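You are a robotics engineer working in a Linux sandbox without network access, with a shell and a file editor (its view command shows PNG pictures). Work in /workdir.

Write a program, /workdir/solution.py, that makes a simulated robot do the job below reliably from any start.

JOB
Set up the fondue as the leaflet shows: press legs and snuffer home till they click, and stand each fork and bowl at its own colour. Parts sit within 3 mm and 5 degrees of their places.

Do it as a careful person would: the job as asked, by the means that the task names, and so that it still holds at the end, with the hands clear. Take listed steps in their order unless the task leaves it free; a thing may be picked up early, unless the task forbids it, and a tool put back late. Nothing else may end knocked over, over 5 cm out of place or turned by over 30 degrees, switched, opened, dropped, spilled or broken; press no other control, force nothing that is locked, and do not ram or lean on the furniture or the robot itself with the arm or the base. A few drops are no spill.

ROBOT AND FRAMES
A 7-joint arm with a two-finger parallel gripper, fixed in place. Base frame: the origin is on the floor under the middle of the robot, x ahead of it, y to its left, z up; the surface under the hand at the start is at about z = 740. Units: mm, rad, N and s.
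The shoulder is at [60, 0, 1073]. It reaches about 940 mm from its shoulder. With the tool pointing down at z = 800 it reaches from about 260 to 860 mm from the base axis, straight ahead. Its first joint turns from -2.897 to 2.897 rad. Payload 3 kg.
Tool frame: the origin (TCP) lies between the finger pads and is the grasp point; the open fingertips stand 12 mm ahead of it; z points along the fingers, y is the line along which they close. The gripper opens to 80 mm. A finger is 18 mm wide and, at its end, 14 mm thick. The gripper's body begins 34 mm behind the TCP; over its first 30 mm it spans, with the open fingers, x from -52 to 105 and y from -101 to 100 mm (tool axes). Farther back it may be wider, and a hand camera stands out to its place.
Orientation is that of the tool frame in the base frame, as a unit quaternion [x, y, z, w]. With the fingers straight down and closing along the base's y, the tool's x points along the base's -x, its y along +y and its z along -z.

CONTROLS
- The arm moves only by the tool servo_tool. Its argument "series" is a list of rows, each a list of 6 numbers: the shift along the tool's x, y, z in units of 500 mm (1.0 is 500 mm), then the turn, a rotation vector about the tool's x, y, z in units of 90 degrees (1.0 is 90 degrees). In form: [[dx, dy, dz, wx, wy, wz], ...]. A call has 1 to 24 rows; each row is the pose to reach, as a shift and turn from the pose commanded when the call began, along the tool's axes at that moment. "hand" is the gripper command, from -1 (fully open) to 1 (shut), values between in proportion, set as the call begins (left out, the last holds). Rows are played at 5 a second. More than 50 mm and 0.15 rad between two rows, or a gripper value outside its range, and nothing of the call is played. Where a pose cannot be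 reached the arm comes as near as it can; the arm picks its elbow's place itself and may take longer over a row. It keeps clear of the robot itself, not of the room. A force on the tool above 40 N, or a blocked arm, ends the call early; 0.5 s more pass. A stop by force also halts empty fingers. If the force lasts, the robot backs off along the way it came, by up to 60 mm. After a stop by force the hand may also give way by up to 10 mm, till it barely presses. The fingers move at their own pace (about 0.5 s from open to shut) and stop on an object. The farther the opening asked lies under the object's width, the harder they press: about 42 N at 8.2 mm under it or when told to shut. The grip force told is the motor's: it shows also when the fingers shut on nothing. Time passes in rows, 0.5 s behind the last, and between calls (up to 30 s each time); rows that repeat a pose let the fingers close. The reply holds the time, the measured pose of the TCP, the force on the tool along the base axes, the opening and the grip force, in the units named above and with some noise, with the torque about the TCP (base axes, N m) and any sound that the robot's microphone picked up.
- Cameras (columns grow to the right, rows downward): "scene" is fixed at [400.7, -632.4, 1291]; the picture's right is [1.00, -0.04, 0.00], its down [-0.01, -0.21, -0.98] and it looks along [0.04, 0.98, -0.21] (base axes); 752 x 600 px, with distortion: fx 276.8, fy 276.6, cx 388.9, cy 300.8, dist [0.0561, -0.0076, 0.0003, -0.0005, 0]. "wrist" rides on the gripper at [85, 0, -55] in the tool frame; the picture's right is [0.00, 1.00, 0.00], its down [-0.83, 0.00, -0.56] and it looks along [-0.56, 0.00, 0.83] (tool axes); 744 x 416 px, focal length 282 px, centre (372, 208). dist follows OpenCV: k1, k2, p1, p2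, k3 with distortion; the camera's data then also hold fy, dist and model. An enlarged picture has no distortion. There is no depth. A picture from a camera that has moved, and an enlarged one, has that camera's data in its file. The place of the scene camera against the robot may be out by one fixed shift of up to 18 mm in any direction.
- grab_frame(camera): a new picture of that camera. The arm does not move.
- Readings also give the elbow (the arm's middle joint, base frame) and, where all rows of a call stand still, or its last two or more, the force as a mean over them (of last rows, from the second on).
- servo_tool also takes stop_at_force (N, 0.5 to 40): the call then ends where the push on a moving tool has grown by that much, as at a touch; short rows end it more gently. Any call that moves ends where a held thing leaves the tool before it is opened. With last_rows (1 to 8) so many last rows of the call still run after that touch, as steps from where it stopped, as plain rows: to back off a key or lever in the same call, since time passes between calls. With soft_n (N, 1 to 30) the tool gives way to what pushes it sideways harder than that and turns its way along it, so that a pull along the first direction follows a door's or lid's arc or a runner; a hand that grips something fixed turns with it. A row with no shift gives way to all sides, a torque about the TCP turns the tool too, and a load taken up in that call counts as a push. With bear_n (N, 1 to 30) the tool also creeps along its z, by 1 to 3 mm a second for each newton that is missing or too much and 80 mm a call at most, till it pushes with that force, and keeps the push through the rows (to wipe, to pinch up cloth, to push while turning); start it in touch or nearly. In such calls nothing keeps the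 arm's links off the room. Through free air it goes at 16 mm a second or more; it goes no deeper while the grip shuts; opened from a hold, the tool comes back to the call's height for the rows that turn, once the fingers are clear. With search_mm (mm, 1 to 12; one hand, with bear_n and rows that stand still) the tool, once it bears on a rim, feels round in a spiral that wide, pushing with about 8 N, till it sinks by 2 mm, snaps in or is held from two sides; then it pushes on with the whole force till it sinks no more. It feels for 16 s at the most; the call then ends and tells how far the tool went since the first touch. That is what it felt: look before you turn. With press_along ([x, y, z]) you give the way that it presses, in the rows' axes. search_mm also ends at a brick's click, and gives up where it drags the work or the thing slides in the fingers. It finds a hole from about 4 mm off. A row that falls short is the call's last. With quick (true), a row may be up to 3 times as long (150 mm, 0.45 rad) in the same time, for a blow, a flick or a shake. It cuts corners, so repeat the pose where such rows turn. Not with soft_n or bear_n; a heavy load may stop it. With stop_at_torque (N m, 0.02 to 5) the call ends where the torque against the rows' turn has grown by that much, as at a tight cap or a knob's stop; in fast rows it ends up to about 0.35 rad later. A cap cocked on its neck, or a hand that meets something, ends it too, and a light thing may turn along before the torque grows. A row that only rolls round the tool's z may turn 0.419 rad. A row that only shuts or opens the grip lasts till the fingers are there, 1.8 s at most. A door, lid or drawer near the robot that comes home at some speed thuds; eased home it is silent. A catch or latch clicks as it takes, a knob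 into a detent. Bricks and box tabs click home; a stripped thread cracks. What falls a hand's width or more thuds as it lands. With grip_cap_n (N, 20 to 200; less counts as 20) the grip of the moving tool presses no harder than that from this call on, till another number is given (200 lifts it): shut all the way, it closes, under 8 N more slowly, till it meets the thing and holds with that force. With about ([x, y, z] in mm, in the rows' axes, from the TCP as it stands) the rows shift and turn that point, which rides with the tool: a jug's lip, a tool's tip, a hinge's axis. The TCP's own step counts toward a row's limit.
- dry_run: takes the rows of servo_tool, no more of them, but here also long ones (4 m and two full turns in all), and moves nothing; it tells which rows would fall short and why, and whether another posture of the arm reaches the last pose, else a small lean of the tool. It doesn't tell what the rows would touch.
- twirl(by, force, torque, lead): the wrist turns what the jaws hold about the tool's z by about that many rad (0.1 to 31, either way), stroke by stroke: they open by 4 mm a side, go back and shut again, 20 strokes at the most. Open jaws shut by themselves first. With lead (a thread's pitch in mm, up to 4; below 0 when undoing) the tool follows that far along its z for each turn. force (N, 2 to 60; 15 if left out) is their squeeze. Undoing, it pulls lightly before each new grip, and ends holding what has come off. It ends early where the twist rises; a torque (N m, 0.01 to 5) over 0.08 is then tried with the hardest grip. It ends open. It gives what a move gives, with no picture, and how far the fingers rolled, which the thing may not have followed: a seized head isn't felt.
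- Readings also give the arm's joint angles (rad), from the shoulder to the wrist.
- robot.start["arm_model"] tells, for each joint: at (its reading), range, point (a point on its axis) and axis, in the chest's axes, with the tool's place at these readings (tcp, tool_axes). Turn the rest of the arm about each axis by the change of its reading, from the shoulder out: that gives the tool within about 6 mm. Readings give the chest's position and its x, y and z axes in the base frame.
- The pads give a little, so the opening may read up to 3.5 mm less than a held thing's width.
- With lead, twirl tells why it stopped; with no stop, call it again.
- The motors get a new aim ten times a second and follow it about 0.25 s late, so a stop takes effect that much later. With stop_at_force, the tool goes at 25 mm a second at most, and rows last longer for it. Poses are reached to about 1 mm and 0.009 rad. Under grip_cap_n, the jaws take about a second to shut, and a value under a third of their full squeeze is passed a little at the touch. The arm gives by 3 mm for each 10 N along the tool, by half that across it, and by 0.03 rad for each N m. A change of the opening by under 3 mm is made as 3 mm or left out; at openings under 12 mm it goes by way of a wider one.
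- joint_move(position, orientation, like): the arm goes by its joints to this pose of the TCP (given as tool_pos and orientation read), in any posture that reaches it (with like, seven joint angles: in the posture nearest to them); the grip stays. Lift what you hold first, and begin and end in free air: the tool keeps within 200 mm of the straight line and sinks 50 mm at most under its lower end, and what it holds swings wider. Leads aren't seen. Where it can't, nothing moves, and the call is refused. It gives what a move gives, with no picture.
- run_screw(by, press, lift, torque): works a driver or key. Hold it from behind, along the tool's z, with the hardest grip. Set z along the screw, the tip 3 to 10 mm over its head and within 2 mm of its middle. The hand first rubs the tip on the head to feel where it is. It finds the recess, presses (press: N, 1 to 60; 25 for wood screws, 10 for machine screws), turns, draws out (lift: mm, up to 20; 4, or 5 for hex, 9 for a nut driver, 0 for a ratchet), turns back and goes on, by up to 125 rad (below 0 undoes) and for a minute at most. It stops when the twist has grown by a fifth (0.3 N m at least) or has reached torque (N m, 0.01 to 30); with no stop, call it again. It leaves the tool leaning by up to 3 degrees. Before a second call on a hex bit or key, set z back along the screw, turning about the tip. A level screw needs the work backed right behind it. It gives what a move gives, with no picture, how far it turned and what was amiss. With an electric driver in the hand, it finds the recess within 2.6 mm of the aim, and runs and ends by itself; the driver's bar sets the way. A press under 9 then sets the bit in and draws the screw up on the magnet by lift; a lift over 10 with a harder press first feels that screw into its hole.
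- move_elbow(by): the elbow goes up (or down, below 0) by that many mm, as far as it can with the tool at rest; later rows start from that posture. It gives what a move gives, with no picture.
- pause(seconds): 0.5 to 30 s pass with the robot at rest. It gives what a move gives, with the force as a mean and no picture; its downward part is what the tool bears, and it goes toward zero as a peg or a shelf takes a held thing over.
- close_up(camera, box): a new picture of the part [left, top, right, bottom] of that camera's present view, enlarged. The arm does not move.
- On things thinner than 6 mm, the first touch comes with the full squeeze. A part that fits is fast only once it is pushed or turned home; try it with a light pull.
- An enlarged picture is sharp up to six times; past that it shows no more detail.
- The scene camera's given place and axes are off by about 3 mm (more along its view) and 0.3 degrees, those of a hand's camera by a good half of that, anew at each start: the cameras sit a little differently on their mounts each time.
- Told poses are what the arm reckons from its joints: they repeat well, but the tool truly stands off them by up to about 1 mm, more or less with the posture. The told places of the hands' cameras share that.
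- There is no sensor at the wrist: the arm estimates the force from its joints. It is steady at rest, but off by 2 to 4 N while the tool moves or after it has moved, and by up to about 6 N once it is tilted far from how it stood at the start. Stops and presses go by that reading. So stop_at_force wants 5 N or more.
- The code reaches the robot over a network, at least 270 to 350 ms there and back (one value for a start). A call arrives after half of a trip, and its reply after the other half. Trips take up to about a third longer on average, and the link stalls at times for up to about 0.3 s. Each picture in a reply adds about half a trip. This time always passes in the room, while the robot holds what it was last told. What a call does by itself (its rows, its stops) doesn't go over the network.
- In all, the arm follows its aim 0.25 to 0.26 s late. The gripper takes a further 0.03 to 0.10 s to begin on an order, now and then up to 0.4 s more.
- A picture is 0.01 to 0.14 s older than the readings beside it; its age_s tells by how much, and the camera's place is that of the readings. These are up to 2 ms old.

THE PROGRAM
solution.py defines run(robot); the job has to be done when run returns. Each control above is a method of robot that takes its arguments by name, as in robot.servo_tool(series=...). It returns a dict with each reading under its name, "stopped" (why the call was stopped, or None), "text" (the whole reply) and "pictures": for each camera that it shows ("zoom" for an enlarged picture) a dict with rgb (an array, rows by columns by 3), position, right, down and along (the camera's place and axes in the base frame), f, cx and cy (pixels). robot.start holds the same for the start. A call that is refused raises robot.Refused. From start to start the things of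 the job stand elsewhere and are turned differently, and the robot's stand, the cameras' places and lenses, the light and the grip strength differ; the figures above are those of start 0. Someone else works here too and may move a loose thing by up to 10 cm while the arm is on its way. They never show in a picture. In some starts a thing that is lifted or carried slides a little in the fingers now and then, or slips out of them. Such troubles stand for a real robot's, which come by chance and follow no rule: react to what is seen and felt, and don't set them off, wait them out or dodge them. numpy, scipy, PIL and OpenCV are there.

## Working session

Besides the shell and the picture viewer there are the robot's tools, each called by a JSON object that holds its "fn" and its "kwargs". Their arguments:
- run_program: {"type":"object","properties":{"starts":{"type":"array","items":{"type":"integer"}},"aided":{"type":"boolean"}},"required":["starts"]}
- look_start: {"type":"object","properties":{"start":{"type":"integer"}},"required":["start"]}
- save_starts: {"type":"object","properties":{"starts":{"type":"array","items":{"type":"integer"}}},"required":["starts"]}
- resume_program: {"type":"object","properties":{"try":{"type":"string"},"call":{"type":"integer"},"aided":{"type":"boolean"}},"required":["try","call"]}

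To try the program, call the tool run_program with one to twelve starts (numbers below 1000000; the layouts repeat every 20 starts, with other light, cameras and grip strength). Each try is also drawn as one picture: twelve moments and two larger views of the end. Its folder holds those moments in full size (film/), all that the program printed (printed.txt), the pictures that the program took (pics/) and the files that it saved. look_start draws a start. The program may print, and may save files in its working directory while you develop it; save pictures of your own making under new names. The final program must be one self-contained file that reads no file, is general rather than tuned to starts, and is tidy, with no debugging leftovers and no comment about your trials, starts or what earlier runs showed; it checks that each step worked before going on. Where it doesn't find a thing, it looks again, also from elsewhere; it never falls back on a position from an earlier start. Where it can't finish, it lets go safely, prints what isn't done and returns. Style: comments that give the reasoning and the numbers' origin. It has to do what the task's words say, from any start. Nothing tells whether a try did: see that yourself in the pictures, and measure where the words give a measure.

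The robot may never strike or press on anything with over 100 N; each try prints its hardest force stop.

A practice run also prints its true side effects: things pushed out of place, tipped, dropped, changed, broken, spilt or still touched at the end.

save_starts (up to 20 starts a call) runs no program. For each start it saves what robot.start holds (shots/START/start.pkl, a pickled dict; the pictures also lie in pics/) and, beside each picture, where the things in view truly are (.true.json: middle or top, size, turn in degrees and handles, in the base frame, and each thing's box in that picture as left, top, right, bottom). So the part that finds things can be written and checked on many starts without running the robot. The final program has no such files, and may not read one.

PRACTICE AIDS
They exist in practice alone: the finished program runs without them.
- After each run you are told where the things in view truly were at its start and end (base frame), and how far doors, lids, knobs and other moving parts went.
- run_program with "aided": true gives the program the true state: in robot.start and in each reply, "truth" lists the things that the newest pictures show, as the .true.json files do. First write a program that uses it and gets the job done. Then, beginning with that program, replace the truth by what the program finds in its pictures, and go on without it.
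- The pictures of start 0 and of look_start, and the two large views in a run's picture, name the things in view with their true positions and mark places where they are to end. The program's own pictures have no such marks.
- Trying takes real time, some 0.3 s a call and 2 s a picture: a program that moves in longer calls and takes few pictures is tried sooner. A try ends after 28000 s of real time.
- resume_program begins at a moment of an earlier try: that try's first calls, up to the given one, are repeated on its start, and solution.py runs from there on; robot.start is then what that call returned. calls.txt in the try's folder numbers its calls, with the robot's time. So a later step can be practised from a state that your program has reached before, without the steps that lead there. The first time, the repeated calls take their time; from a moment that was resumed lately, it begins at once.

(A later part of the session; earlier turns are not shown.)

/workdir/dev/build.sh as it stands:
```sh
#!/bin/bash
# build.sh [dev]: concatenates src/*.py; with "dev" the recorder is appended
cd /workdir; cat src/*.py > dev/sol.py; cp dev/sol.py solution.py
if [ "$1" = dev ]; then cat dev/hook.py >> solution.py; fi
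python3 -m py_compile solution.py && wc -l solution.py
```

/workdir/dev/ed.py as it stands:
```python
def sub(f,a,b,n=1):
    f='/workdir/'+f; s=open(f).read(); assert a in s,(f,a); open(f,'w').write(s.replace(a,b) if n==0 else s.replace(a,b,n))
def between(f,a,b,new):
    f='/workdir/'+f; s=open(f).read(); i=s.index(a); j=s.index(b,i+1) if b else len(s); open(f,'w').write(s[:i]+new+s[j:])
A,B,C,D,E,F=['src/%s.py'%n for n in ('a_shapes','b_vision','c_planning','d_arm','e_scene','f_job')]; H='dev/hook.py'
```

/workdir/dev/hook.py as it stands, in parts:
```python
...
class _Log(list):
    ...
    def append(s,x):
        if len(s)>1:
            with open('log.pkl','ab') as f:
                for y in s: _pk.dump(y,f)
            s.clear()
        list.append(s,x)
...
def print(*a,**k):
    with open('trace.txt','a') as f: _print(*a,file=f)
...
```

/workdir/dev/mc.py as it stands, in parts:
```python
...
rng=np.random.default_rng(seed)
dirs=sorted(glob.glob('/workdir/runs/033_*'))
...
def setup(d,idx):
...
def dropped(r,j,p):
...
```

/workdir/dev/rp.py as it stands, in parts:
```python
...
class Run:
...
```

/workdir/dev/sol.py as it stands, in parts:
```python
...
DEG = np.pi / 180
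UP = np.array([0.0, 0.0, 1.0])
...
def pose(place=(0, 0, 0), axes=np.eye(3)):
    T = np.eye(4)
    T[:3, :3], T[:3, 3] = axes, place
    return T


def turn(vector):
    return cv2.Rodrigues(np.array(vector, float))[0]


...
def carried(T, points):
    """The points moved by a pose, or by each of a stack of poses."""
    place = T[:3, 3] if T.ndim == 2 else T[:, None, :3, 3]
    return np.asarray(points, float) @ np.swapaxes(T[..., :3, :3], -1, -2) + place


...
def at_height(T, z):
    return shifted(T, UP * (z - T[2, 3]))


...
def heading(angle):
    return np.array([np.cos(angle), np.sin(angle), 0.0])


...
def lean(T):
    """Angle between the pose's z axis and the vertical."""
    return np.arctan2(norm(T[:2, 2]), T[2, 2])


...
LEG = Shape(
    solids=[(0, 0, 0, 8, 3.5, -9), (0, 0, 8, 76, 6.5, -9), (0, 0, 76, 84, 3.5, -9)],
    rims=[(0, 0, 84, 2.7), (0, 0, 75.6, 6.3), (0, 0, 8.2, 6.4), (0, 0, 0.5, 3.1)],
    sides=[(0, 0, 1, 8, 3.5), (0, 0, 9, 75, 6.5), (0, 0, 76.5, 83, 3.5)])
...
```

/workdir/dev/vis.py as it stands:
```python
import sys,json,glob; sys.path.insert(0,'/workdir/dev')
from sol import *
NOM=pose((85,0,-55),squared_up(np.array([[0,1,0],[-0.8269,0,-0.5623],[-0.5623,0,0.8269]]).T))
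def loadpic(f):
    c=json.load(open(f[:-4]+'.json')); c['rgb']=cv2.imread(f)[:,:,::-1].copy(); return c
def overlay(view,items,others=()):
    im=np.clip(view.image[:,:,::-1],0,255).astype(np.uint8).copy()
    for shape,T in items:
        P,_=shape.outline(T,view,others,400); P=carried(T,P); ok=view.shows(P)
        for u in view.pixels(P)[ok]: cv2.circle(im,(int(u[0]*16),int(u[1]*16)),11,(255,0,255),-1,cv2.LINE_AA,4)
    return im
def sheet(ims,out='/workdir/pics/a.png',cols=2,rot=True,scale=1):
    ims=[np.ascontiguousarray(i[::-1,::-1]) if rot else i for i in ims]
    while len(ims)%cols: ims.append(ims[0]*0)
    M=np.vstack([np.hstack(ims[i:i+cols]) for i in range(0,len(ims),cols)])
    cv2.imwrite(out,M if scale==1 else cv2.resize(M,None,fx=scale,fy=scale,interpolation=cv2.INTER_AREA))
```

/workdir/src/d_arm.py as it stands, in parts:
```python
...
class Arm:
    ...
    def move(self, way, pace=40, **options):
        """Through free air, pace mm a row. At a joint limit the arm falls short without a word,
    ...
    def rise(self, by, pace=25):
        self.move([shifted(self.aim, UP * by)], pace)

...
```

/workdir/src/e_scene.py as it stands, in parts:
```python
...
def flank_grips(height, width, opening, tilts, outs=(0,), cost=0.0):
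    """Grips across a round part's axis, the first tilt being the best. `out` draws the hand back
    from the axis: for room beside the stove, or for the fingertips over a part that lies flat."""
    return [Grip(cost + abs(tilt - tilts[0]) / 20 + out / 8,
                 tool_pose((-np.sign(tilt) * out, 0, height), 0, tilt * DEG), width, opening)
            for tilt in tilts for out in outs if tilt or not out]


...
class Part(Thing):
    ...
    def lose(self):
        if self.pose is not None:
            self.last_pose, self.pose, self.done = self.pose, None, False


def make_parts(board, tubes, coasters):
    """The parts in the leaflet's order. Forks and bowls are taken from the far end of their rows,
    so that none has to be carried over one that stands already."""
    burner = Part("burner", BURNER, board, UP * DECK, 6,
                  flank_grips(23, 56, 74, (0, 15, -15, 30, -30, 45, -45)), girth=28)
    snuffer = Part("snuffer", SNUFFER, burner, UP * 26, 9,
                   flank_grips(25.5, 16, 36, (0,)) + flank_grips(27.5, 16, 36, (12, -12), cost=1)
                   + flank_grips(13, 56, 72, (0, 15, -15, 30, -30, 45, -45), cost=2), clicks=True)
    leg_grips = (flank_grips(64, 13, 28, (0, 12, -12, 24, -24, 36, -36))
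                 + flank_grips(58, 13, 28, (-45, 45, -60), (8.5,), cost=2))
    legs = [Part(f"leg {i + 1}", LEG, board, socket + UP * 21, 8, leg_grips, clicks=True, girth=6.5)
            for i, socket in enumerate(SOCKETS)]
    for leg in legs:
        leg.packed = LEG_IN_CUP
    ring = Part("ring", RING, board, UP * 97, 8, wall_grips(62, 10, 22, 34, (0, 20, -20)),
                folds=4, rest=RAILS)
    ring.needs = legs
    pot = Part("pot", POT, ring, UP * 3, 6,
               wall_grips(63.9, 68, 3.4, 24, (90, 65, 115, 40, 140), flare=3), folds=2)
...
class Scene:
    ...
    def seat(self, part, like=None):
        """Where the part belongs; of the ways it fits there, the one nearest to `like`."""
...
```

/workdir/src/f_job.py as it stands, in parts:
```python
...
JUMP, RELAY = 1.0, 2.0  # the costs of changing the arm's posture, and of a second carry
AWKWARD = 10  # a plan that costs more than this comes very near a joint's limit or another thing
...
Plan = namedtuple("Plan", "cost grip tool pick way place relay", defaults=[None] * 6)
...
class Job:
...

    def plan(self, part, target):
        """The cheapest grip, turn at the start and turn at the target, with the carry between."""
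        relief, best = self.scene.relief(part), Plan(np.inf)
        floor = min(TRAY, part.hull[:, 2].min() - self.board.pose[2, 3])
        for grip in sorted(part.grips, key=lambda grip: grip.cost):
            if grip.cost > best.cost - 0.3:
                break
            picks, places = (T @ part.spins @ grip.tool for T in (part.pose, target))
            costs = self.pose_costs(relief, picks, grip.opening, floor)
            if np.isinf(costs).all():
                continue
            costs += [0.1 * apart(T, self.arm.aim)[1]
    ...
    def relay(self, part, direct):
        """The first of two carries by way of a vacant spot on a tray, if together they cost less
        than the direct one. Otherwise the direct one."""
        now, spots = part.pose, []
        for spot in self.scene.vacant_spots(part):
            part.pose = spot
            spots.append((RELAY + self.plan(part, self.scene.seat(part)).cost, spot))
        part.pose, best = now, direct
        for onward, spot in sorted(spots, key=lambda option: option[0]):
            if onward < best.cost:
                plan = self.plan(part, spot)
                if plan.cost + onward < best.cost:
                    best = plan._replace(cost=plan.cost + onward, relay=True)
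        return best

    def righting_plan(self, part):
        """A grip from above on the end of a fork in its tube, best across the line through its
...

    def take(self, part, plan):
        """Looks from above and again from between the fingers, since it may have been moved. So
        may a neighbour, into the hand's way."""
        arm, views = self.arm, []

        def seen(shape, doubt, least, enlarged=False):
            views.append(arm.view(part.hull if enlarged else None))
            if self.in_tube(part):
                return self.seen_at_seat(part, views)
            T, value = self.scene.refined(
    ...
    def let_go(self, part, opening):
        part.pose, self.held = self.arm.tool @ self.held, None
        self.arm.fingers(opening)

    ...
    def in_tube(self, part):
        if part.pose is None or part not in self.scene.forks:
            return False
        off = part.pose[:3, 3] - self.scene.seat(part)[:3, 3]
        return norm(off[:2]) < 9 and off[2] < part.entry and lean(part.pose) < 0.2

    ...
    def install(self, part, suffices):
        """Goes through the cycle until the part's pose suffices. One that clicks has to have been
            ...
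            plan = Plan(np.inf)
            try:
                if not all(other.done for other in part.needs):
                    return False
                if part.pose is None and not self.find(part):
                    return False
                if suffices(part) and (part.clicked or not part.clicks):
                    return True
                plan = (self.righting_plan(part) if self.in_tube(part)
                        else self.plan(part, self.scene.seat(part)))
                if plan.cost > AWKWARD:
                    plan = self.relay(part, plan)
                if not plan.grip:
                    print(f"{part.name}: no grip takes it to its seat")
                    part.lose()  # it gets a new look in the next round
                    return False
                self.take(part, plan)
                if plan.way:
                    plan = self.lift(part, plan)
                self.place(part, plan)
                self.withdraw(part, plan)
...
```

```bash
cd /workdir; dev/x <<'E'
from ed import *
sub(F,'''    def plan(self, part, target):
        """The cheapest grip, turn at the start and turn at the target, with the carry between."""
        relief, best = self.scene.relief(part), Plan(np.inf)
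''','''    def plan(self, part, target, bound=np.inf):
        """The cheapest grip, turn at the start and turn at the target, with the carry between.
        If none costs less than bound, the plan has no grip."""
        relief, best = self.scene.relief(part), Plan(bound)
''')
sub(F,'''            spots.append((RELAY + self.plan(part, self.scene.seat(part)).cost, spot))
''','''            plan = self.plan(part, self.scene.seat(part), AWKWARD)
            spots += [(RELAY + plan.cost, spot)] if plan.grip else []
''')
sub(F,'''            if onward < best.cost:
                plan = self.plan(part, spot)
                if plan.cost + onward < best.cost:
                    best = plan._replace(cost=plan.cost + onward, relay=True)
''','''            plan = self.plan(part, spot, best.cost - onward)
            if plan.grip:
                best = plan._replace(cost=plan.cost + onward, relay=True)
''')
E
dev/build.sh dev; cd dev; export OMP_NUM_THREADS=1; (timeout 560 python3 mc.py bowl 5 40 > /tmp/mc_bowl.txt 2>&1 &) ; timeout 560 python3 mc.py leg 5 25 > /tmp/mc_leg.txt 2>&1; cut -c1-130 /tmp/mc_leg.txt
```

```text
2152 solution.py
84 leg 4 (83.8 12.6 26.5 lean 90.0 yaw 33.9) mid [107. -22.] direct 7.4  0s 
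78 leg 3 (143.4 -33.0 26.5 lean 90.0 yaw -172.3) mid [138.   9.] direct inf  0s NONE
80 leg 1 (121.8 4.9 26.5 lean 90.0 yaw -88.8) mid [80.  4.] direct inf  0s NONE
80 leg 1 (120.9 43.9 26.5 lean 90.0 yaw -18.5) mid [108.   4.] direct inf  0s NONE
79 leg 1 (352.3 87.3 10.5 lean 90.0 yaw -27.2) mid [333.  50.] direct inf  0s NONE
87 leg 3 (171.9 69.7 10.5 lean 90.0 yaw -20.8) mid [157.  30.] direct inf  0s NONE
86 leg 2 (116.0 16.7 26.5 lean 90.0 yaw 75.1) mid [157.   6.] direct inf  0s NONE
84 leg 2 (343.2 13.5 10.5 lean 90.0 yaw 26.4) mid [362. -24.] direct inf  0s NONE
76 leg 2 (93.7 17.1 26.5 lean 90.0 yaw -138.1) mid [66. 48.] direct inf  0s NONE
78 leg 2 (194.4 137.4 10.5 lean 90.0 yaw -15.6) mid [183.  97.] direct inf  0s NONE
76 leg 4 (299.2 -93.1 10.5 lean 90.0 yaw -81.1) mid [ 258. -100.] direct inf  0s NONE
85 leg 2 (325.2 -19.7 10.5 lean 90.0 yaw 179.8) mid [325.  22.] direct inf  0s NONE
77 leg 1 (130.7 17.7 26.5 lean 90.0 yaw -171.2) mid [124.  59.] direct inf  0s NONE
84 leg 1 (-20.0 69.9 26.5 lean 90.0 yaw 159.6) mid [ -5. 109.] direct inf  0s NONE
77 leg 1 (179.2 6.1 26.5 lean 90.0 yaw -135.2) mid [150.  36.] direct inf  0s NONE
76 leg 2 (66.5 38.2 26.5 lean 90.0 yaw 172.6) mid [72. 80.] direct inf  0s NONE
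80 leg 2 (211.0 48.6 10.5 lean 90.0 yaw -130.9) mid [179.  76.] direct inf  0s NONE
84 leg 4 (171.7 -66.9 26.5 lean 90.0 yaw -137.9) mid [144. -36.] direct inf  0s NONE
79 leg 3 (114.9 57.0 26.5 lean 90.0 yaw 11.9) mid [124.  16.] direct inf  0s NONE
82 leg 2 (127.4 83.3 10.5 lean 90.0 yaw 24.2) mid [145.  45.] direct inf  0s NONE
86 leg 2 (147.9 44.0 26.5 lean 90.0 yaw -33.5) mid [125.   9.] direct inf  0s NONE
85 leg 2 (448.3 -9.1 10.5 lean 90.0 yaw 163.7) mid [460.  31.] direct inf  0s NONE
84 leg 2 (172.9 49.9 26.5 lean 90.0 yaw -84.5) mid [131.  46.] direct inf  0s NONE
81 leg 2 (340.1 -16.8 10.5 lean 90.0 yaw -177.7) mid [338.  25.] direct inf  0s NONE
79 leg 2 (92.0 35.7 26.5 lean 90.0 yaw 113.9) mid [130.  53.] direct inf  0s NONE
ok 1 of 25
```

```bash
cd /workdir/dev; export OMP_NUM_THREADS=1; WHY=1 timeout 300 python3 mc.py leg 5 12 | grep -v "finger 99" | cut -c1-130; grep -h -A12 "left the tool" ../runs/031_start73/trace.txt ../runs/033_start84/trace.txt ../runs/030_start24/trace.txt | grep "leg" | grep -v "held" | cut -c1-170 | head -20; cut -c1-130 /tmp/mc_bowl.txt
```

```text
84 leg 4 (83.8 12.6 26.5 lean 90.0 yaw 33.9) mid [107. -22.] direct 7.4  0s 
     grip 0.6 tight inf cost inf finger 44.2 hand 67.4
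     grip 0.6 tight inf cost inf finger 44.2 hand 83.7
     grip 1.2 tight inf cost inf finger 40.7 hand 64.9
     grip 1.2 tight inf cost inf finger 40.7 hand 64.9
     grip 1.8 tight inf cost inf finger 35.2 hand 56.3
     grip 1.8 tight inf cost inf finger 35.2 hand 56.3
     grip 3.1 tight inf cost inf finger 3.1 hand 47.1
     grip 7.6 tight inf cost inf finger 3.1 hand 47.1
     grip 3.8 tight inf cost inf finger 3.1 hand 37.6
78 leg 3 (143.4 -33.0 26.5 lean 90.0 yaw -172.3) mid [138.   9.] direct inf  1s NONE
     grip 0.6 tight inf cost inf finger 33.8 hand 88.2
     grip 0.6 tight inf cost inf finger 33.8 hand 123.7
     grip 1.2 tight inf cost inf finger 26.9 hand 76.1
     grip 1.2 tight inf cost inf finger 26.9 hand 101.5
     grip 1.8 tight inf cost inf finger 16.5 hand 62.6
     grip 1.8 tight inf cost inf finger 16.5 hand 43.7
     grip 3.1 tight inf cost inf finger -0.5 hand 20.2
     grip 7.6 tight inf cost inf finger -0.5 hand 43.7
     grip 3.8 tight inf cost inf finger -0.5 hand 3.1
80 leg 1 (121.8 4.9 26.5 lean 90.0 yaw -88.8) mid [80.  4.] direct inf  1s NONE
     grip 0.6 tight inf cost inf finger 4.7 hand 38.2
     grip 0.6 tight inf cost inf finger 4.7 hand 88.8
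     grip 1.2 tight inf cost inf finger 6.4 hand 25.1
     grip 1.2 tight inf cost inf finger 6.4 hand 73.0
     grip 1.8 tight inf cost inf finger 7.5 hand 14.5
     grip 1.8 tight inf cost inf finger 7.5 hand 49.4
     grip 3.1 tight inf cost inf finger -0.5 hand 24.7
     grip 7.6 tight inf cost inf finger -0.5 hand 1.2
     grip 3.8 tight inf cost inf finger -0.5 hand -3.6
80 leg 1 (120.9 43.9 26.5 lean 90.0 yaw -18.5) mid [108.   4.] direct inf  1s NONE
     grip 0.6 tight inf cost inf finger 66.7 hand 96.8
     grip 0.6 tight inf cost inf finger 66.7 hand 105.0
     grip 1.2 tight inf cost inf finger 60.8 hand 73.7
     grip 1.2 tight inf cost inf finger 60.8 hand 84.1
     grip 1.8 tight inf cost inf finger 52.7 hand 59.6
     grip 1.8 tight inf cost inf finger 52.7 hand 61.4
     grip 3.1 tight inf cost inf finger 51.6 hand 45.5
     grip 7.6 tight inf cost inf finger 51.6 hand 45.5
     grip 3.8 tight inf cost inf finger 52.0 hand 36.4
79 leg 1 (352.3 87.3 10.5 lean 90.0 yaw -27.2) mid [333.  50.] direct inf  1s NONE
     grip 0.6 tight inf cost inf finger 16.7 hand 51.2
     grip 0.6 tight inf cost inf finger 16.7 hand 99.8
     grip 1.2 tight inf cost inf finger 18.3 hand 39.1
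     grip 1.2 tight inf cost inf finger 18.3 hand 79.7
     grip 1.8 tight inf cost inf finger 19.4 hand 25.7
     grip 1.8 tight inf cost inf finger 19.4 hand 61.0
     grip 3.1 tight inf cost inf finger 11.7 hand 36.5
     grip 7.6 tight inf cost inf finger 11.7 hand 6.7
     grip 3.8 tight inf cost inf finger 11.6 hand 9.1
87 leg 3 (171.9 69.7 10.5 lean 90.0 yaw -20.8) mid [157.  30.] direct inf  1s NONE
     grip 0.6 tight inf cost inf finger 48.5 hand 70.3
     grip 0.6 tight inf cost inf finger 48.5 hand 88.0
     grip 1.2 tight inf cost inf finger 44.6 hand 62.7
     grip 1.2 tight inf cost inf finger 44.6 hand 67.3
     grip 1.8 tight inf cost inf finger 38.0 hand 58.8
     grip 1.8 tight inf cost inf finger 38.0 hand 45.1
     grip 3.1 tight inf cost inf finger 16.5 hand 24.0
     grip 7.6 tight inf cost inf finger 16.5 hand 24.0
     grip 3.8 tight inf cost inf finger -9.5 hand 14.9
86 leg 2 (116.0 16.7 26.5 lean 90.0 yaw 75.1) mid [157.   6.] direct inf  1s NONE
     grip 0.6 tight inf cost inf finger 4.7 hand 46.2
     grip 0.6 tight inf cost inf finger 4.7 hand 99.7
     grip 1.2 tight inf cost inf finger 6.4 hand 34.1
     grip 1.2 tight inf cost inf finger 6.4 hand 78.8
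     grip 1.8 tight inf cost inf finger 7.5 hand 20.7
     grip 1.8 tight inf cost inf finger 7.5 hand 54.7
     grip 3.1 tight inf cost inf finger -0.5 hand 29.7
     grip 7.6 tight inf cost inf finger -0.5 hand 1.7
     grip 3.8 tight inf cost inf finger -0.5 hand 1.3
84 leg 2 (343.2 13.5 10.5 lean 90.0 yaw 26.4) mid [362. -24.] direct inf  1s NONE
     grip 0.6 tight inf cost inf finger 48.4 hand 112.4
     grip 0.6 tight inf cost inf finger 48.4 hand 132.1
     grip 1.2 tight inf cost inf finger 46.6 hand 89.4
     grip 1.2 tight inf cost inf finger 46.6 hand 89.4
     grip 1.8 tight inf cost inf finger 44.6 hand 67.4
     grip 1.8 tight inf cost inf finger 44.6 hand 79.3
     grip 3.1 tight inf cost inf finger 28.5 hand 63.5
     grip 7.6 tight inf cost inf finger 28.5 hand 47.9
     grip 3.8 tight inf cost inf finger 24.6 hand 27.1
76 leg 2 (93.7 17.1 26.5 lean 90.0 yaw -138.1) mid [66. 48.] direct inf  1s NONE
     grip 0.6 tight inf cost inf finger 75.6 hand 79.7
     grip 0.6 tight inf cost inf finger 75.6 hand 99.8
     grip 1.2 tight inf cost inf finger 77.2 hand 71.5
     grip 1.2 tight inf cost inf finger 77.2 hand 79.9
     grip 1.8 tight inf cost inf finger 78.3 hand 63.2
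     grip 1.8 tight inf cost inf finger 78.3 hand 63.2
     grip 3.1 tight inf cost inf finger 69.7 hand 48.6
     grip 7.6 tight inf cost inf finger 69.7 hand 48.6
     grip 3.8 tight inf cost inf finger 69.6 hand 39.1
78 leg 2 (194.4 137.4 10.5 lean 90.0 yaw -15.6) mid [183.  97.] direct inf  1s NONE
     grip 0.6 tight inf cost inf finger 15.3 hand 51.8
     grip 0.6 tight inf cost inf finger 15.3 hand 99.7
     grip 1.2 tight inf cost inf finger 11.4 hand 34.1
     grip 1.2 tight inf cost inf finger 11.4 hand 78.8
     grip 1.8 tight inf cost inf finger 7.5 hand 20.7
     grip 1.8 tight inf cost inf finger 7.5 hand 54.7
     grip 3.1 tight inf cost inf finger -0.5 hand 29.7
     grip 7.6 tight inf cost inf finger -0.5 hand 1.7
     grip 3.8 tight inf cost inf finger -0.5 hand 1.3
76 leg 4 (299.2 -93.1 10.5 lean 90.0 yaw -81.1) mid [ 258. -100.] direct inf  1s NONE
     grip 0.6 tight inf cost inf finger 62.9 hand 110.0
     grip 0.6 tight inf cost inf finger 62.9 hand 103.5
     grip 1.2 tight inf cost inf finger 67.3 hand 96.8
     grip 1.2 tight inf cost inf finger 67.3 hand 78.8
     grip 1.8 tight inf cost inf finger 68.1 hand 82.4
     grip 1.8 tight inf cost inf finger 68.1 hand 64.1
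     grip 3.1 tight inf cost inf finger 65.9 hand 49.6
     grip 7.6 tight inf cost inf finger 65.9 hand 63.6
     grip 3.8 tight inf cost inf finger 65.5 hand 38.8
85 leg 2 (325.2 -19.7 10.5 lean 90.0 yaw 179.8) mid [325.  22.] direct inf  1s NONE
ok 1 of 12
[90 416s]    cand leg 1 v90 1.2s (372.7 52.0 3.9 lean 0.2 yaw 1) 0.72 | (279.3 -34.8 4.8 lean 0.5 yaw 1) 0.26 | (393.4 96.3 3.9 lean 0.4 yaw 2) 0.23
[95 425s]    see leg 1 v95 (372.7 52.0 4.1 lean 0.3 yaw -1) score 0.72 moved [ 0.1 -0.   0.2]
[95 425s]    see leg 1 v95 (372.5 51.8 4.1 lean 0.1 yaw 2) score 0.71 moved [-0.1  0.1  0.2]
[95 428s] PLAN leg 1 (372.5 51.8 4.1 lean 0.1 yaw 2) 2.4s cost 1.57 grip 0.00 pick (372.5 51.7 68.1 lean 179.9 yaw -5) end (-43.8 43.8 155.0 lean 180.0 yaw -8) n 2
[98 434s]    see leg 1 v98 (372.0 51.7 3.4 lean 0.1 yaw 6) score 0.56 moved [-0.1  0.5 -0.6]
[102 440s]    see leg 1 v102 (372.0 51.8 3.5 lean 0.1 yaw 4) score 0.68 moved [0.1 0.1 0. ]
[136 520s]    cand leg 2 v136 2.6s (416.5 53.8 4.0 lean 0.1 yaw 2) 0.75 | (371.9 53.8 4.1 lean 0.3 yaw -7) 0.54 | (461.6 120.0 4.5 lean 0.1 yaw 3) 0.20
[141 531s]    see leg 2 v141 (416.4 54.0 4.3 lean 0.3 yaw 3) score 0.66 moved [0.3 0.1 0.3]
[141 532s]    see leg 2 v141 (416.2 53.8 4.4 lean 0.1 yaw 1) score 0.66 moved [0.  0.3 0.4]
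[141 540s] PLAN leg 2 (416.2 53.8 4.4 lean 0.1 yaw 1) 7.8s cost 1.42 grip 0.00 pick (416.1 53.8 68.4 lean 179.9 yaw 46) end (43.8 43.8 155.0 lean 180.0 yaw 45) n 2
[144 547s]    see leg 2 v144 (415.7 55.1 4.9 lean 0.2 yaw -1) score 0.45 moved [1.3 0.5 0.6]
[145 549s]    see leg 2 v145 (416.4 54.5 4.8 lean 0.2 yaw 3) score 0.48 moved [ 0.8 -0.2  0.4]
[149 556s]    see leg 2 v149 (416.5 54.6 4.8 lean 0.2 yaw 1) score 0.44 moved [ 0.  -0.   0.1]
[156 620s]    cand leg 4 v156 0.8s (418.1 100.3 5.4 lean 0.5 yaw -3) 0.62 | (417.8 40.7 5.8 lean 0.1 yaw 10) 0.52 | (373.2 40.2 4.1 lean 0.5 yaw -5) 0.44
[157 623s]    cand leg 4 v157 0.5s (418.0 99.8 5.5 lean 0.4 yaw -2) 0.62 | (410.5 99.6 4.0 lean 0.2 yaw 0) 0.28 | (439.1 116.6 3.7 lean 0.1 yaw 0) 0.14
[162 634s]    see leg 4 v162 (417.2 99.4 4.2 lean 0.3 yaw -3) score 0.69 moved [-0.8  0.3 -1.3]
[162 634s]    see leg 4 v162 (417.1 99.4 4.4 lean 0.2 yaw -6) score 0.68 moved [-0.9  0.4 -1.1]
[162 640s] PLAN leg 4 (417.1 99.4 4.4 lean 0.2 yaw -6) 5.4s cost 1.70 grip 0.00 pick (417.0 99.1 68.3 lean 179.8 yaw 69) end (43.8 -43.8 130.0 lean 180.0 yaw 68) n 17
[165 649s]    see leg 4 v165 (417.5 101.4 6.1 lean 0.2 yaw -9) score 0.67 moved [1.7 1.1 1.8]
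[169 660s]    see leg 4 v169 (417.4 101.8 6.2 lean 0.2 yaw -10) score 0.61 moved [0.3 0.4 0. ]
84 red bowl (-140.0 -115.4 0.0 lean 0.0 yaw -0.0) mid [-140. -115.] direct 1.8  1s 
77 red bowl (-110.5 -65.3 20.0 lean 0.0 yaw 0.0) mid [-110.  -65.] direct 4.0  2s 
78 red bowl (-169.6 -110.7 4.0 lean 0.0 yaw -0.0) mid [-170. -111.] direct 3.7  2s 
87 yellow bowl (-155.9 -98.6 0.0 lean 0.0 yaw 0.0) mid [-156.  -99.] direct 7.1  1s 
86 yellow bowl (-31.1 -117.9 20.0 lean 0.0 yaw -0.0) mid [ -31. -118.] direct 4.3  2s 
85 green bowl (-111.6 13.8 20.0 lean 0.0 yaw 0.0) mid [-112.   14.] direct inf  7s NONE
82 yellow bowl (-156.8 -97.6 0.0 lean 0.0 yaw 0.0) mid [-157.  -98.] direct 6.7  1s 
87 red bowl (-187.6 -102.1 4.0 lean 0.0 yaw 0.0) mid [-188. -102.] direct 3.3  3s 
79 red bowl (-85.5 -97.9 20.0 lean 0.0 yaw 0.0) mid [-86. -98.] direct 2.5  0s 
87 yellow bowl (-214.2 -36.4 4.0 lean 0.0 yaw 0.0) mid [-214.  -36.] direct 3.5  1s 
78 green bowl (-113.4 6.6 20.0 lean 0.0 yaw -0.0) mid [-113.    7.] direct inf  6s NONE
85 red bowl (-152.5 -85.8 0.0 lean 0.0 yaw 0.0) mid [-152.  -86.] direct 1.7  0s 
81 yellow bowl (-146.5 -142.0 0.0 lean 0.0 yaw 0.0) mid [-146. -142.] direct 5.7  2s 
85 red bowl (-149.7 -104.8 0.0 lean 0.0 yaw 0.0) mid [-150. -105.] direct 3.9  1s 
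82 yellow bowl (-38.2 -119.8 20.0 lean 0.0 yaw 0.0) mid [ -38. -120.] direct 4.4  2s 
77 green bowl (-211.7 63.0 4.0 lean 0.0 yaw 0.0) mid [-212.   63.] direct 5.5  2s 
81 red bowl (-154.7 -86.3 0.0 lean 0.0 yaw 0.0) mid [-155.  -86.] direct 4.1  1s 
```

```bash
cd /workdir; cut -c1-130 /tmp/mc_bowl.txt | grep -c direct; grep "NONE\|BAD\|relay\|^ok" /tmp/mc_bowl.txt | cut -c1-130; dev/x <<'E'
from mc import *
import mc
FLIP=pose(UP*84,turn((np.pi,0,0)))
base=flank_grips(64, 13, 28, (0, 12, -12, 24, -24, 36, -36))
sets={'old':flank_grips(58, 13, 28, (-45, 45, -60), (8.5,), cost=2),
 'new':flank_grips(58,13,28,(-70,-79),(8.5,),cost=2),
 'new2':[g for h in (58,68,42) for g in flank_grips(h,13,20,(-70,-79),(8.5,),cost=2)]}
res={k:[] for k in sets}; resf={k:[] for k in sets}
t0=time.time()
while time.time()-t0<400:
    d=dirs[rng.integers(len(dirs))]; r,j,p=setup(d,2+rng.integers(4))
    if not dropped(r,j,p): continue
    p.untouched=False; P=p.pose; out=[]
    for k,g in sets.items():
        p.grips=g; c=[]
        for T in (P,P@FLIP):
            p.pose=T; c.append(j.plan(p,r.scene.seat(p)).cost)
        res[k].append(c[0]<15); resf[k].append(min(c)<15); out+=c
    print(d[-2:],p.name,carried(r.iB,p.middle).round(),np.round(out,1))
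print({k:(sum(res[k]),sum(resf[k]),len(res[k])) for k in sets})
E
```

```text
23
85 green bowl (-111.6 13.8 20.0 lean 0.0 yaw 0.0) mid [-112.   14.] direct inf  7s NONE
78 green bowl (-113.4 6.6 20.0 lean 0.0 yaw -0.0) mid [-113.    7.] direct inf  6s NONE
81 green bowl (-111.1 -15.1 20.0 lean 0.0 yaw 0.0) mid [-111.  -15.] direct inf  8s NONE
86 leg 3 [177.  28.  10.] [inf inf inf inf inf inf]
79 leg 3 [150. -19.  26.] [inf inf inf inf 10. inf]
84 leg 1 [97. 20. 26.] [ inf  inf  inf  inf 11.8  inf]
82 leg 2 [282.  -3.  10.] [inf inf inf inf inf inf]
85 leg 3 [357.  79.  10.] [inf inf inf inf inf inf]
76 leg 2 [431.  -7.  10.] [ inf  inf  inf  inf  inf 21.1]
86 leg 4 [257. -81.  10.] [ inf  inf  inf  inf 10.1  inf]
85 leg 4 [146. -72.  26.] [13.7  inf 13.4  5.  10.4  5. ]
81 leg 4 [145. -24.  26.] [13.9  inf 10.1 14.   9.9 13. ]
83 leg 1 [28. 58. 26.] [inf inf inf inf inf inf]
83 leg 4 [278. -40.  10.] [inf inf inf inf inf inf]
85 leg 1 [153.  44.  26.] [inf inf inf inf inf inf]
86 leg 3 [73. 20. 26.] [inf inf inf inf inf inf]
80 leg 4 [97. -4. 26.] [inf 7.7 inf 7.3 inf 6.8]
83 leg 4 [374.   3.  10.] [inf inf inf inf inf inf]
81 leg 3 [379.  74.  10.] [inf inf inf inf inf inf]
77 leg 3 [137. -11.  26.] [inf 7.7 inf 6.7 inf 5.1]
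84 leg 4 [153. -96.  10.] [inf inf 6.9 inf 4.6 inf]
81 leg 4 [147. -59.  26.] [12.6  inf 11.7  7.5  8.7  7.5]
76 leg 2 [131.  73.   6.] [inf inf inf inf inf inf]
84 leg 3 [147.  10.  26.] [inf inf inf inf inf inf]
76 leg 2 [-1. 94. 26.] [inf inf inf inf inf inf]
79 leg 4 [194. -49.  10.] [inf inf inf inf inf inf]
79 leg 4 [214.   4.  10.] [inf inf inf inf inf inf]
85 leg 3 [125.  27.  26.] [inf inf inf inf inf inf]
87 leg 4 [370. -21.  10.] [inf inf inf  5. inf  5.]
77 leg 3 [133. 104.  10.] [inf inf inf inf inf inf]
78 leg 4 [319.  14.  10.] [inf inf inf inf inf inf]
79 leg 2 [357. -27.  10.] [inf inf 7.9 inf 5.1 inf]
81 leg 4 [ 149. -113.    6.] [ inf  inf  8.9 13.4  7.5 10.1]
87 leg 1 [-11.  36.  26.] [inf inf inf inf inf inf]
81 leg 1 [419.   0.  10.] [inf inf 7.4 inf 5.7 inf]
81 leg 1 [-74. 118.  26.] [inf inf inf inf inf inf]
83 leg 3 [ -4. -57.  26.] [inf inf inf inf inf inf]
77 leg 2 [121.  24.  26.] [inf inf inf inf inf inf]
81 leg 1 [155.  80.  10.] [inf inf inf inf inf inf]
86 leg 2 [344.  28.  10.] [inf inf inf inf inf inf]
80 leg 1 [199. 107.  10.] [inf inf inf inf inf inf]
83 leg 3 [96.  0. 26.] [inf 6.5 inf 6.7 inf 5.1]
81 leg 2 [190.  46.  10.] [inf inf inf inf inf inf]
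79 leg 3 [345. 122.  10.] [inf inf inf inf inf inf]
79 leg 4 [458.  59.  10.] [inf inf inf inf 10. inf]
85 leg 2 [155.  31.  26.] [inf inf inf inf inf inf]
87 leg 4 [246. -89.  10.] [inf inf inf 7.5 inf 6.1]
77 leg 4 [340. -56.  10.] [inf inf inf inf inf inf]
76 leg 2 [170.  61.  10.] [inf inf inf inf inf inf]
83 leg 3 [216. -15.  10.] [inf inf inf inf inf inf]
83 leg 1 [-23.  87.  26.] [inf inf inf inf inf inf]
79 leg 3 [169.  51.  10.] [inf inf inf inf inf inf]
76 leg 1 [56. 90. 26.] [inf inf inf inf inf inf]
79 leg 4 [352. -51.  10.] [inf inf 5.1 inf 5.1 inf]
85 leg 1 [393.  18.  10.] [inf inf inf inf inf inf]
84 leg 4 [ 34. -95.  26.] [ inf  inf  inf  inf  inf 14.9]
86 leg 2 [82. 85. 26.] [inf inf inf inf inf inf]
83 leg 4 [ 229. -110.   10.] [inf inf inf inf inf inf]
79 leg 3 [91. 46. 26.] [inf inf inf inf inf inf]
86 leg 1 [72. 64. 26.] [inf inf inf inf inf inf]
83 leg 2 [424.   2.  10.] [ inf  inf 10.3  inf  5.3  inf]
76 leg 1 [188.  15.  10.] [inf inf inf inf inf inf]
77 leg 4 [375.   2.  10.] [inf inf inf inf inf inf]
76 leg 1 [165.  17.  10.] [inf inf inf inf inf inf]
81 leg 2 [91. 43. 26.] [inf inf inf inf inf inf]
79 leg 4 [392.  47.  10.] [inf inf inf inf inf inf]
85 leg 1 [342.  40.  10.] [inf inf inf inf inf inf]
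83 leg 3 [163.  26.  26.] [ inf  inf  inf 11.3  inf 11.3]
85 leg 3 [164.  84.  10.] [inf inf inf inf inf inf]
79 leg 4 [350. -31.  10.] [inf inf inf inf inf inf]
78 leg 3 [96. -1. 26.] [inf inf inf inf inf inf]
76 leg 4 [125. -85.   6.] [inf inf inf inf inf inf]
77 leg 4 [136. -85.   6.] [inf inf inf inf inf inf]
81 leg 2 [192.  61.  10.] [inf inf inf inf inf inf]
86 leg 1 [84. 16. 26.] [inf inf inf inf inf inf]
83 leg 3 [159.  81.  26.] [inf inf inf inf inf inf]
87 leg 4 [200. -21.  10.] [inf inf inf inf inf inf]
83 leg 3 [134. -22.  26.] [ inf  inf 10.4  inf 10.4  inf]
79 leg 2 [179.  53.  10.] [inf inf inf inf inf inf]
86 leg 3 [  76. -120.   26.] [14.5 10.5  8.2  6.6 11.2  5. ]
78 leg 2 [360. -42.  10.] [ inf  inf  inf 14.5  inf 14.5]
77 leg 4 [392.  -1.  10.] [inf inf 5.6 inf 4.9 inf]
81 leg 1 [319. 139.  10.] [inf inf inf inf inf inf]
77 leg 4 [324.  -9.  10.] [inf inf 7.  inf 5.6 inf]
84 leg 3 [61. 17. 26.] [inf inf inf inf inf inf]
76 leg 3 [50. 17. 26.] [ inf 10.3  inf  inf  inf  6.4]
82 leg 3 [103.   2.  26.] [inf inf inf inf inf inf]
81 leg 2 [269.  -8.  10.] [inf inf inf inf inf inf]
79 leg 1 [61. 51. 26.] [inf inf inf inf inf inf]
77 leg 2 [164.  90.  10.] [inf inf inf inf inf inf]
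83 leg 3 [142.  -3.  26.] [ inf  inf  7.5  inf  7.5 15.4]
87 leg 1 [143.  22.  26.] [inf inf inf inf inf inf]
78 leg 1 [410.   7.  10.] [inf inf inf inf  7. inf]
85 leg 3 [121.  21.  26.] [inf inf inf inf inf inf]
79 leg 3 [153. -48.  10.] [inf inf inf inf inf inf]
82 leg 1 [104.  39.  26.] [inf inf 5.9 inf 5.9 inf]
84 leg 3 [ 22. -39.  26.] [inf inf inf inf inf inf]
78 leg 4 [358.   1.  10.] [inf inf inf inf inf inf]
86 leg 2 [194.  20.  10.] [inf inf inf inf inf inf]
76 leg 4 [352.  17.  10.] [inf inf inf inf inf inf]
85 leg 1 [116.  42.  26.] [inf inf inf inf inf inf]
81 leg 1 [ 39. -25.  26.] [inf inf inf inf 9.6 inf]
76 leg 1 [107.  14.  26.] [inf inf inf inf inf inf]
86 leg 4 [454.  41.  10.] [ inf  inf 10.7  inf 10.7  inf]
77 leg 2 [-14.  58.  26.] [inf inf inf inf inf inf]
83 leg 4 [233.   0.  10.] [inf inf inf inf inf inf]
82 leg 4 [126. -69.  26.] [inf 8.5 inf 5.2 inf 4.5]
79 leg 1 [180. -20.  10.] [inf inf inf inf inf inf]
83 leg 2 [99. 15. 26.] [inf inf inf inf inf inf]
84 leg 2 [159.  94.  10.] [inf inf inf inf inf inf]
76 leg 3 [361. 113.  10.] [inf inf inf inf inf inf]
85 leg 3 [138. -17.  26.] [ inf  inf  inf  inf  inf 10.1]
81 leg 4 [130. -40.  26.] [inf inf inf inf inf inf]
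85 leg 4 [281.  -5.  10.] [inf inf inf inf inf inf]
83 leg 1 [164.  28.  10.] [inf inf inf inf inf inf]
77 leg 2 [276.  -6.  10.] [inf inf inf inf inf inf]
81 leg 1 [141.  -7.  26.] [inf inf inf inf inf inf]
83 leg 1 [346.  75.  10.] [inf inf inf inf inf inf]
87 leg 4 [390. 108.  10.] [inf inf inf inf inf inf]
79 leg 4 [442. -38.  10.] [inf inf 5.2 7.  5.2 7. ]
{'old': (np.int64(4), np.int64(9), 117), 'new': (np.int64(17), np.int64(25), 117), 'new2': (np.int64(23), np.int64(34), 117)}
```

```bash
cd /workdir; dev/x <<'E'
from ed import *
between(E,'    leg_grips = ','    legs = [','''    # The steep tilts are for a leg that has fallen and lies flat.
    leg_grips = flank_grips(64, 13, 28, (0, 12, -12, 24, -24, 36, -36))
    for height in (58, 68, 42):
        leg_grips += flank_grips(height, 13, 21, (-70, -79, -60), (8.5,), cost=2)
''')
sub(F,'''                plan = (self.righting_plan(part) if self.in_tube(part)
                        else self.plan(part, self.scene.seat(part)))
                if plan.cost > AWKWARD:
                    plan = self.relay(part, plan)
''','''                plan = self.best_plan(part)
''')
sub(F,'''    def take(self, part, plan):
''','''    def best_plan(self, part):
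        if self.in_tube(part):
            return self.righting_plan(part)
        seat, seen = self.scene.seat(part), part.pose
        plan = self.plan(part, seat)
        if part.shape is LEG and lean(seen) > 45 * DEG:
            # Its ends are alike, so a leg that lies flat can be stood on either.
            part.pose = seen @ pose(UP * LEG.height, turn((np.pi, 0, 0)))
            other = self.plan(part, seat, plan.cost)
            if other.grip:
                return other
            part.pose = seen
        return self.relay(part, plan) if plan.cost > AWKWARD else plan

    def take(self, part, plan):
''')
E
dev/build.sh dev; cat dev/resume.py dev/s_slid.py; sed -n 1470,1478p runs/033_start77/calls.txt | cut -c1-200; grep -n "leg\|SITS" runs/033_start81/trace.txt | grep "PLAN\|SITS\|took" | cut -c1-200
```

```text
2165 solution.py
"""resume.py RUN DONE [script.py]: builds a dev solution that goes on from a resumed moment of RUN with DONE parts in place"""
from rp import *
import base64,os
r=Run("/workdir/runs/"+sys.argv[1]); os.system('/workdir/dev/build.sh dev')
st=dict(r.log[0][2]); st['pictures']={k:dict(v,rgb=None) for k,v in st['pictures'].items()}
with open('/workdir/solution.py','a') as f:
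    f.write('\nRESUME=%r\n'%dict(start=base64.b64encode(pickle.dumps(st)),B=r.B.tolist(),mount=r.mount.tolist(),done=int(sys.argv[2])))
    if len(sys.argv)>3: f.write(open(sys.argv[3]).read())

RESUME['survey']=0
def SCRIPT(j):
    j.arm.cast=np.array([1.0894705057144165, 1.0068786144256592, 0.8960210084915161])
    p=j.scene.parts[13]; j.held=np.array([[0.09132671343872899, -0.3246638024127638, 0.9414100311848003, -163.21154811772237], [-0.9670711397597206, -0.2544338237716785, 0.006069593459055811, -1.0651737168282538], [0.23755597667984713, -0.9109647878616434, -0.33720959835075226, 61.4876116790125], [0.0, 0.0, 0.0, 1.0]]); pick=np.array([[-0.5808849465556711, -0.7052473067995255, 0.4064466940658158, 95.50534176143444], [-0.7464159774411672, 0.6606962101840499, 0.07964738833747516, 555.35149074729], [-0.3247088965297408, -0.257112337511154, -0.9101963405848148, 766.3084542310294], [0.0, 0.0, 0.0, 1.0]])
    for b,y in zip(j.scene.parts[14:],(42,-34,-110)): b.pose=j.board.pose@pose((-214,y,4))
    j.taken_from=p.pose=pick@j.held; p.untouched=False
    grip=p.grips[1]
    plan=Plan(0,grip,inv(j.held),pick,[j.arm.aim],j.scene.seat(p)@inv(j.held))
    try: j.lift(p,plan)
    except Mishap as m:
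        print('caught',m,'z',j.arm.tool[2,3]-pick[2,3]); j.arm.view(); j.recover(p,plan,m)
    j.arm.view()
    print('installed',j.install(p,j.in_tube))
1470 2184.8 s servo_tool
1471 2186.4 s servo_tool
1472 2186.8 s grab_frame
1473 2191.3 s servo_tool
1474 2192.8 s servo_tool
1475 2194.7 s servo_tool
1476 2195.8 s servo_tool
1477 2196.6 s dry_run
1478 2198.8 s servo_tool
43:[44 229s]   SITS burner True off [-0.5 -0.3  0.1]
57:[64 314s]   SITS snuffer True off [ 0.3  0.5 -0.3]
58:[64 315s] PLAN leg 1 (372.9 38.4 4.7 lean 0.2 yaw 0) 1.6s cost 1.55 grip 0.00 pick (373.1 38.6 68.7 lean 179.8 yaw -45) end (-43.8 43.8 154.8 lean 180.0 yaw -45) n 2
72:[85 385s]   SITS leg 1 True off [-0.1 -0.2  0.6]
73:[85 387s] PLAN leg 2 (416.2 38.0 5.6 lean 0.1 yaw 1) 1.7s cost 1.41 grip 0.00 pick (416.3 38.0 69.6 lean 179.9 yaw -44) end (43.8 43.9 155.1 lean 180.0 yaw -45) n 2
87:[107 465s]   SITS leg 2 True off [-0.1 -0.1  0.4]
88:[107 466s] PLAN leg 3 (373.4 98.0 4.4 lean 0.4 yaw -2) 1.6s cost 1.60 grip 0.00 pick (373.3 98.5 68.4 lean 179.6 yaw 5) end (-43.8 -43.8 155.1 lean 180.0 yaw 8) n 2
103:[131 556s]   SITS leg 3 True off [-0.   0.   0.3]
104:[131 558s] PLAN leg 4 (417.2 99.0 4.6 lean 0.3 yaw -6) 1.5s cost 1.22 grip 0.00 pick (417.3 99.4 68.6 lean 179.7 yaw 9) end (43.9 -43.8 130.0 lean 180.0 yaw 8) n 17
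118:[153 639s]   SITS leg 4 True off [ 0.5 -0.3  0.8]
132:[174 716s]   SITS ring True off [ 0.6  0.2 -0.1]
145:[196 785s]   SITS pot True off [-0.6 -0.4  0.1]
160:[221 905s]   SITS white fork True off [ 8.2 -0.6 -0.6]
176:[245 1024s]   SITS purple fork True off [ 4.1 -6.5 -0.8]
190:[269 1152s]   SITS yellow fork True off [ 6.2 -5.6 -0.6]
204:[294 1272s]   SITS green fork True off [ 6.1 -6.  -0.5]
218:[319 1389s]   SITS blue fork True off [ 3.6 -6.5  0.1]
232:[345 1507s]   SITS red fork True off [-5.4  6.6 -1.2]
258:[374 1606s]   SITS red fork True off [0.5 0.4 0.2]
280:[396 1674s]   SITS blue fork True off [-0.9  0.1  0.3]
308:[442 1859s]   SITS green fork True off [ 0.  -0.   0.2]
334:[477 1965s]   SITS yellow fork False off [-5.5 -4.8  0. ]
360:[507 2057s]   SITS yellow fork False off [ 4.1  5.8 -0.2]
386:[531 2145s]   SITS yellow fork True off [ 0.8 -0.1  0.2]
403:[551 2231s]   SITS purple fork False off [4.4 1.2 0.2]
425:[572 2294s]   SITS purple fork False off [-1.3  7.1 -0.4]
447:[594 2365s]   SITS purple fork False off [ 2.1 -6.6 -0.1]
479:[632 2495s]   SITS purple fork False off [ 1.4 -6.9  0. ]
507:[665 2606s]   SITS purple fork True off [-0.1 -0.7  0.3]
531:[690 2673s]   SITS white fork False off [-0.1  7.5  0.2]
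553:[711 2730s]   SITS white fork False off [-0.1 -7.7  0. ]
575:[731 2786s]   SITS white fork False off [-0.1  7.5  0.3]
597:[751 2840s]   SITS white fork False off [-0.1  7.5  0. ]
619:[771 2900s]   SITS white fork False off [-0.2  7.4  0.5]
647:[809 3018s]   SITS white fork False off [-0.1 -7.6 -0. ]
671:[832 3080s]   SITS white fork True off [ 0.2 -0.8  0.2]
675:[836 3090s]   SITS white fork True off [ 0.5 -0.6  0.5]
679:[839 3096s]   SITS purple fork True off [-0.3 -1.  -0.2]
683:[842 3101s]   SITS yellow fork True off [ 1.2 -0.2  0.4]
687:[844 3104s]   SITS green fork True off [-0.1 -0.3 -0.3]
691:[847 3109s]   SITS blue fork True off [-1.   0.3  0.2]
695:[849 3113s]   SITS red fork True off [ 0.7  1.1 -0.4]
714:[881 3242s]   SITS green bowl True off [0.5 0.7 0. ]
729:[905 3316s]   SITS yellow bowl True off [ 1.1  0.1 -0.2]
743:[927 3387s]   SITS red bowl True off [-0.9 -1.1  0.3]
747:[931 3397s]   SITS green bowl True off [0.7 0.3 0.2]
751:[934 3401s]   SITS yellow bowl True off [ 1.  -0.   0.4]
755:[937 3404s]   SITS red bowl True off [-1.1 -1.1  0.3]
759:[940 3408s]   SITS white fork True off [ 0.7 -0.7 -0.1]
763:[943 3412s]   SITS purple fork True off [-0.1 -0.9 -0.7]
767:[946 3416s]   SITS yellow fork True off [ 1.6  0.2 -0.7]
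771:[949 3421s]   SITS green fork True off [-0.1 -0.3 -0.3]
775:[951 3424s]   SITS blue fork True off [-0.8  0.3 -0. ]
779:[954 3430s]   SITS red fork True off [0.7 0.7 0.1]
782:[957 3435s]   SITS pot True off [ 0.1 -0.4  0.5]
```

```bash
cd /workdir/dev; cat > s_leg.py <<'E'

def SCRIPT(j):
    j.arm.cast=np.array(CAST)
    a=j.arm
    for p,(x,y,w) in zip(j.scene.parts[2:6],((400,-60,200),(400,-90,90),(105,-60,-60),(410,-50,-100))):
        pl=j.best_plan(p); j.take(p,pl); a.move([at_height(a.aim,j.board.pose[2,3]+200)],15)
        z=(20 if x<140 else 4)+64+14
        T=pose(carried(j.board.pose,(x,y,200)),a.aim[:3,:3]); a.move([T],30)
        d=j.board.pose[:3,:3]@heading(w*DEG)
        a.move([pose(T[:3,3],turn(np.cross(UP,d)*0.22)@T[:3,:3])],30)
        a.move([at_height(a.aim,j.board.pose[2,3]+z)],15)
        j.let_go(p,70); a.rise(80); p.lose(); p.failed_picks=[]
        ok=j.install(p,j.is_home); p.done=ok; print('INSTALLED',p.name,ok)
E
./x <<'E'
from rp import *
r=Run('/workdir/runs/033_start81'); open('s_leg.py','a').write('CAST=%r\n'%r.cast.tolist())
E
python3 resume.py 033_start81 2 s_leg.py
```

```text
2165 solution.py
```

{"fn": "resume_program", "kwargs": {"try": "033_start81", "call": 64}}

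```text
start 81: the program ran to its end; ended at 1079 s after 465 calls; force stops 0; side effects: none; picture: runs/034_start81/film.png
truly, at the start (base frame, mm): fondue board middle [361.0, 431.0, 777.0], turned -45.0 degrees; fondue burner middle [544.0, 56.0, 761.0], turned -45.0 degrees; pot ring middle [469.0, 182.0, 756.0], turned -45.0 degrees; fondue pot middle [593.0, 295.0, 781.0], turned -45.0 degrees; fondue fork middle [35.0, 715.0, 764.0], turned -46.0 degrees; fondue fork middle [56.0, 693.0, 764.0], turned -46.0 degrees; fondue fork middle [78.0, 670.0, 764.0], turned -46.0 degrees; fondue fork middle [99.0, 648.0, 764.0], turned -46.0 degrees; fondue fork middle [120.0, 625.0, 764.0], turned -46.0 degrees; fondue fork middle [142.0, 603.0, 764.0], turned -46.0 degrees; sauce bowl middle [111.0, 490.0, 762.0], turned -46.0 degrees; sauce bowl middle [184.0, 559.0, 762.0], turned -46.0 degrees; sauce bowl middle [256.0, 628.0, 762.0], turned -46.0 degrees; burner snuffer middle [608.0, 120.0, 757.0], turned -45.0 degrees; stove leg middle [653.0, 196.0, 786.0], turned -45.0 degrees; stove leg middle [684.0, 165.0, 786.0], turned -45.0 degrees
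truly, at the end (base frame, mm): fondue board middle [361.0, 431.0, 777.0], turned -45.0 degrees; pot ring middle [469.0, 182.0, 756.0], turned -45.0 degrees; fondue pot middle [593.0, 295.0, 781.0], turned -45.0 degrees; fondue fork middle [35.0, 715.0, 764.0], turned -46.0 degrees; fondue fork middle [56.0, 693.0, 764.0], turned -46.0 degrees; fondue fork middle [78.0, 670.0, 764.0], turned -46.0 degrees; fondue fork middle [99.0, 648.0, 764.0], turned -46.0 degrees; fondue fork middle [120.0, 625.0, 764.0], turned -46.0 degrees; fondue fork middle [142.0, 603.0, 764.0], turned -46.0 degrees; sauce bowl middle [111.0, 490.0, 762.0], turned -46.0 degrees; sauce bowl middle [184.0, 559.0, 762.0], turned -46.0 degrees; sauce bowl middle [256.0, 628.0, 762.0], turned -46.0 degrees; burner snuffer middle [361.0, 431.0, 800.0], turned -46.0 degrees; stove leg middle [423.0, 431.0, 803.0], turned 151.0 degrees; stove leg middle [609.0, 107.0, 751.0], turned -60.0 degrees; stove leg middle [402.0, 283.0, 747.0], turned -54.0 degrees
```

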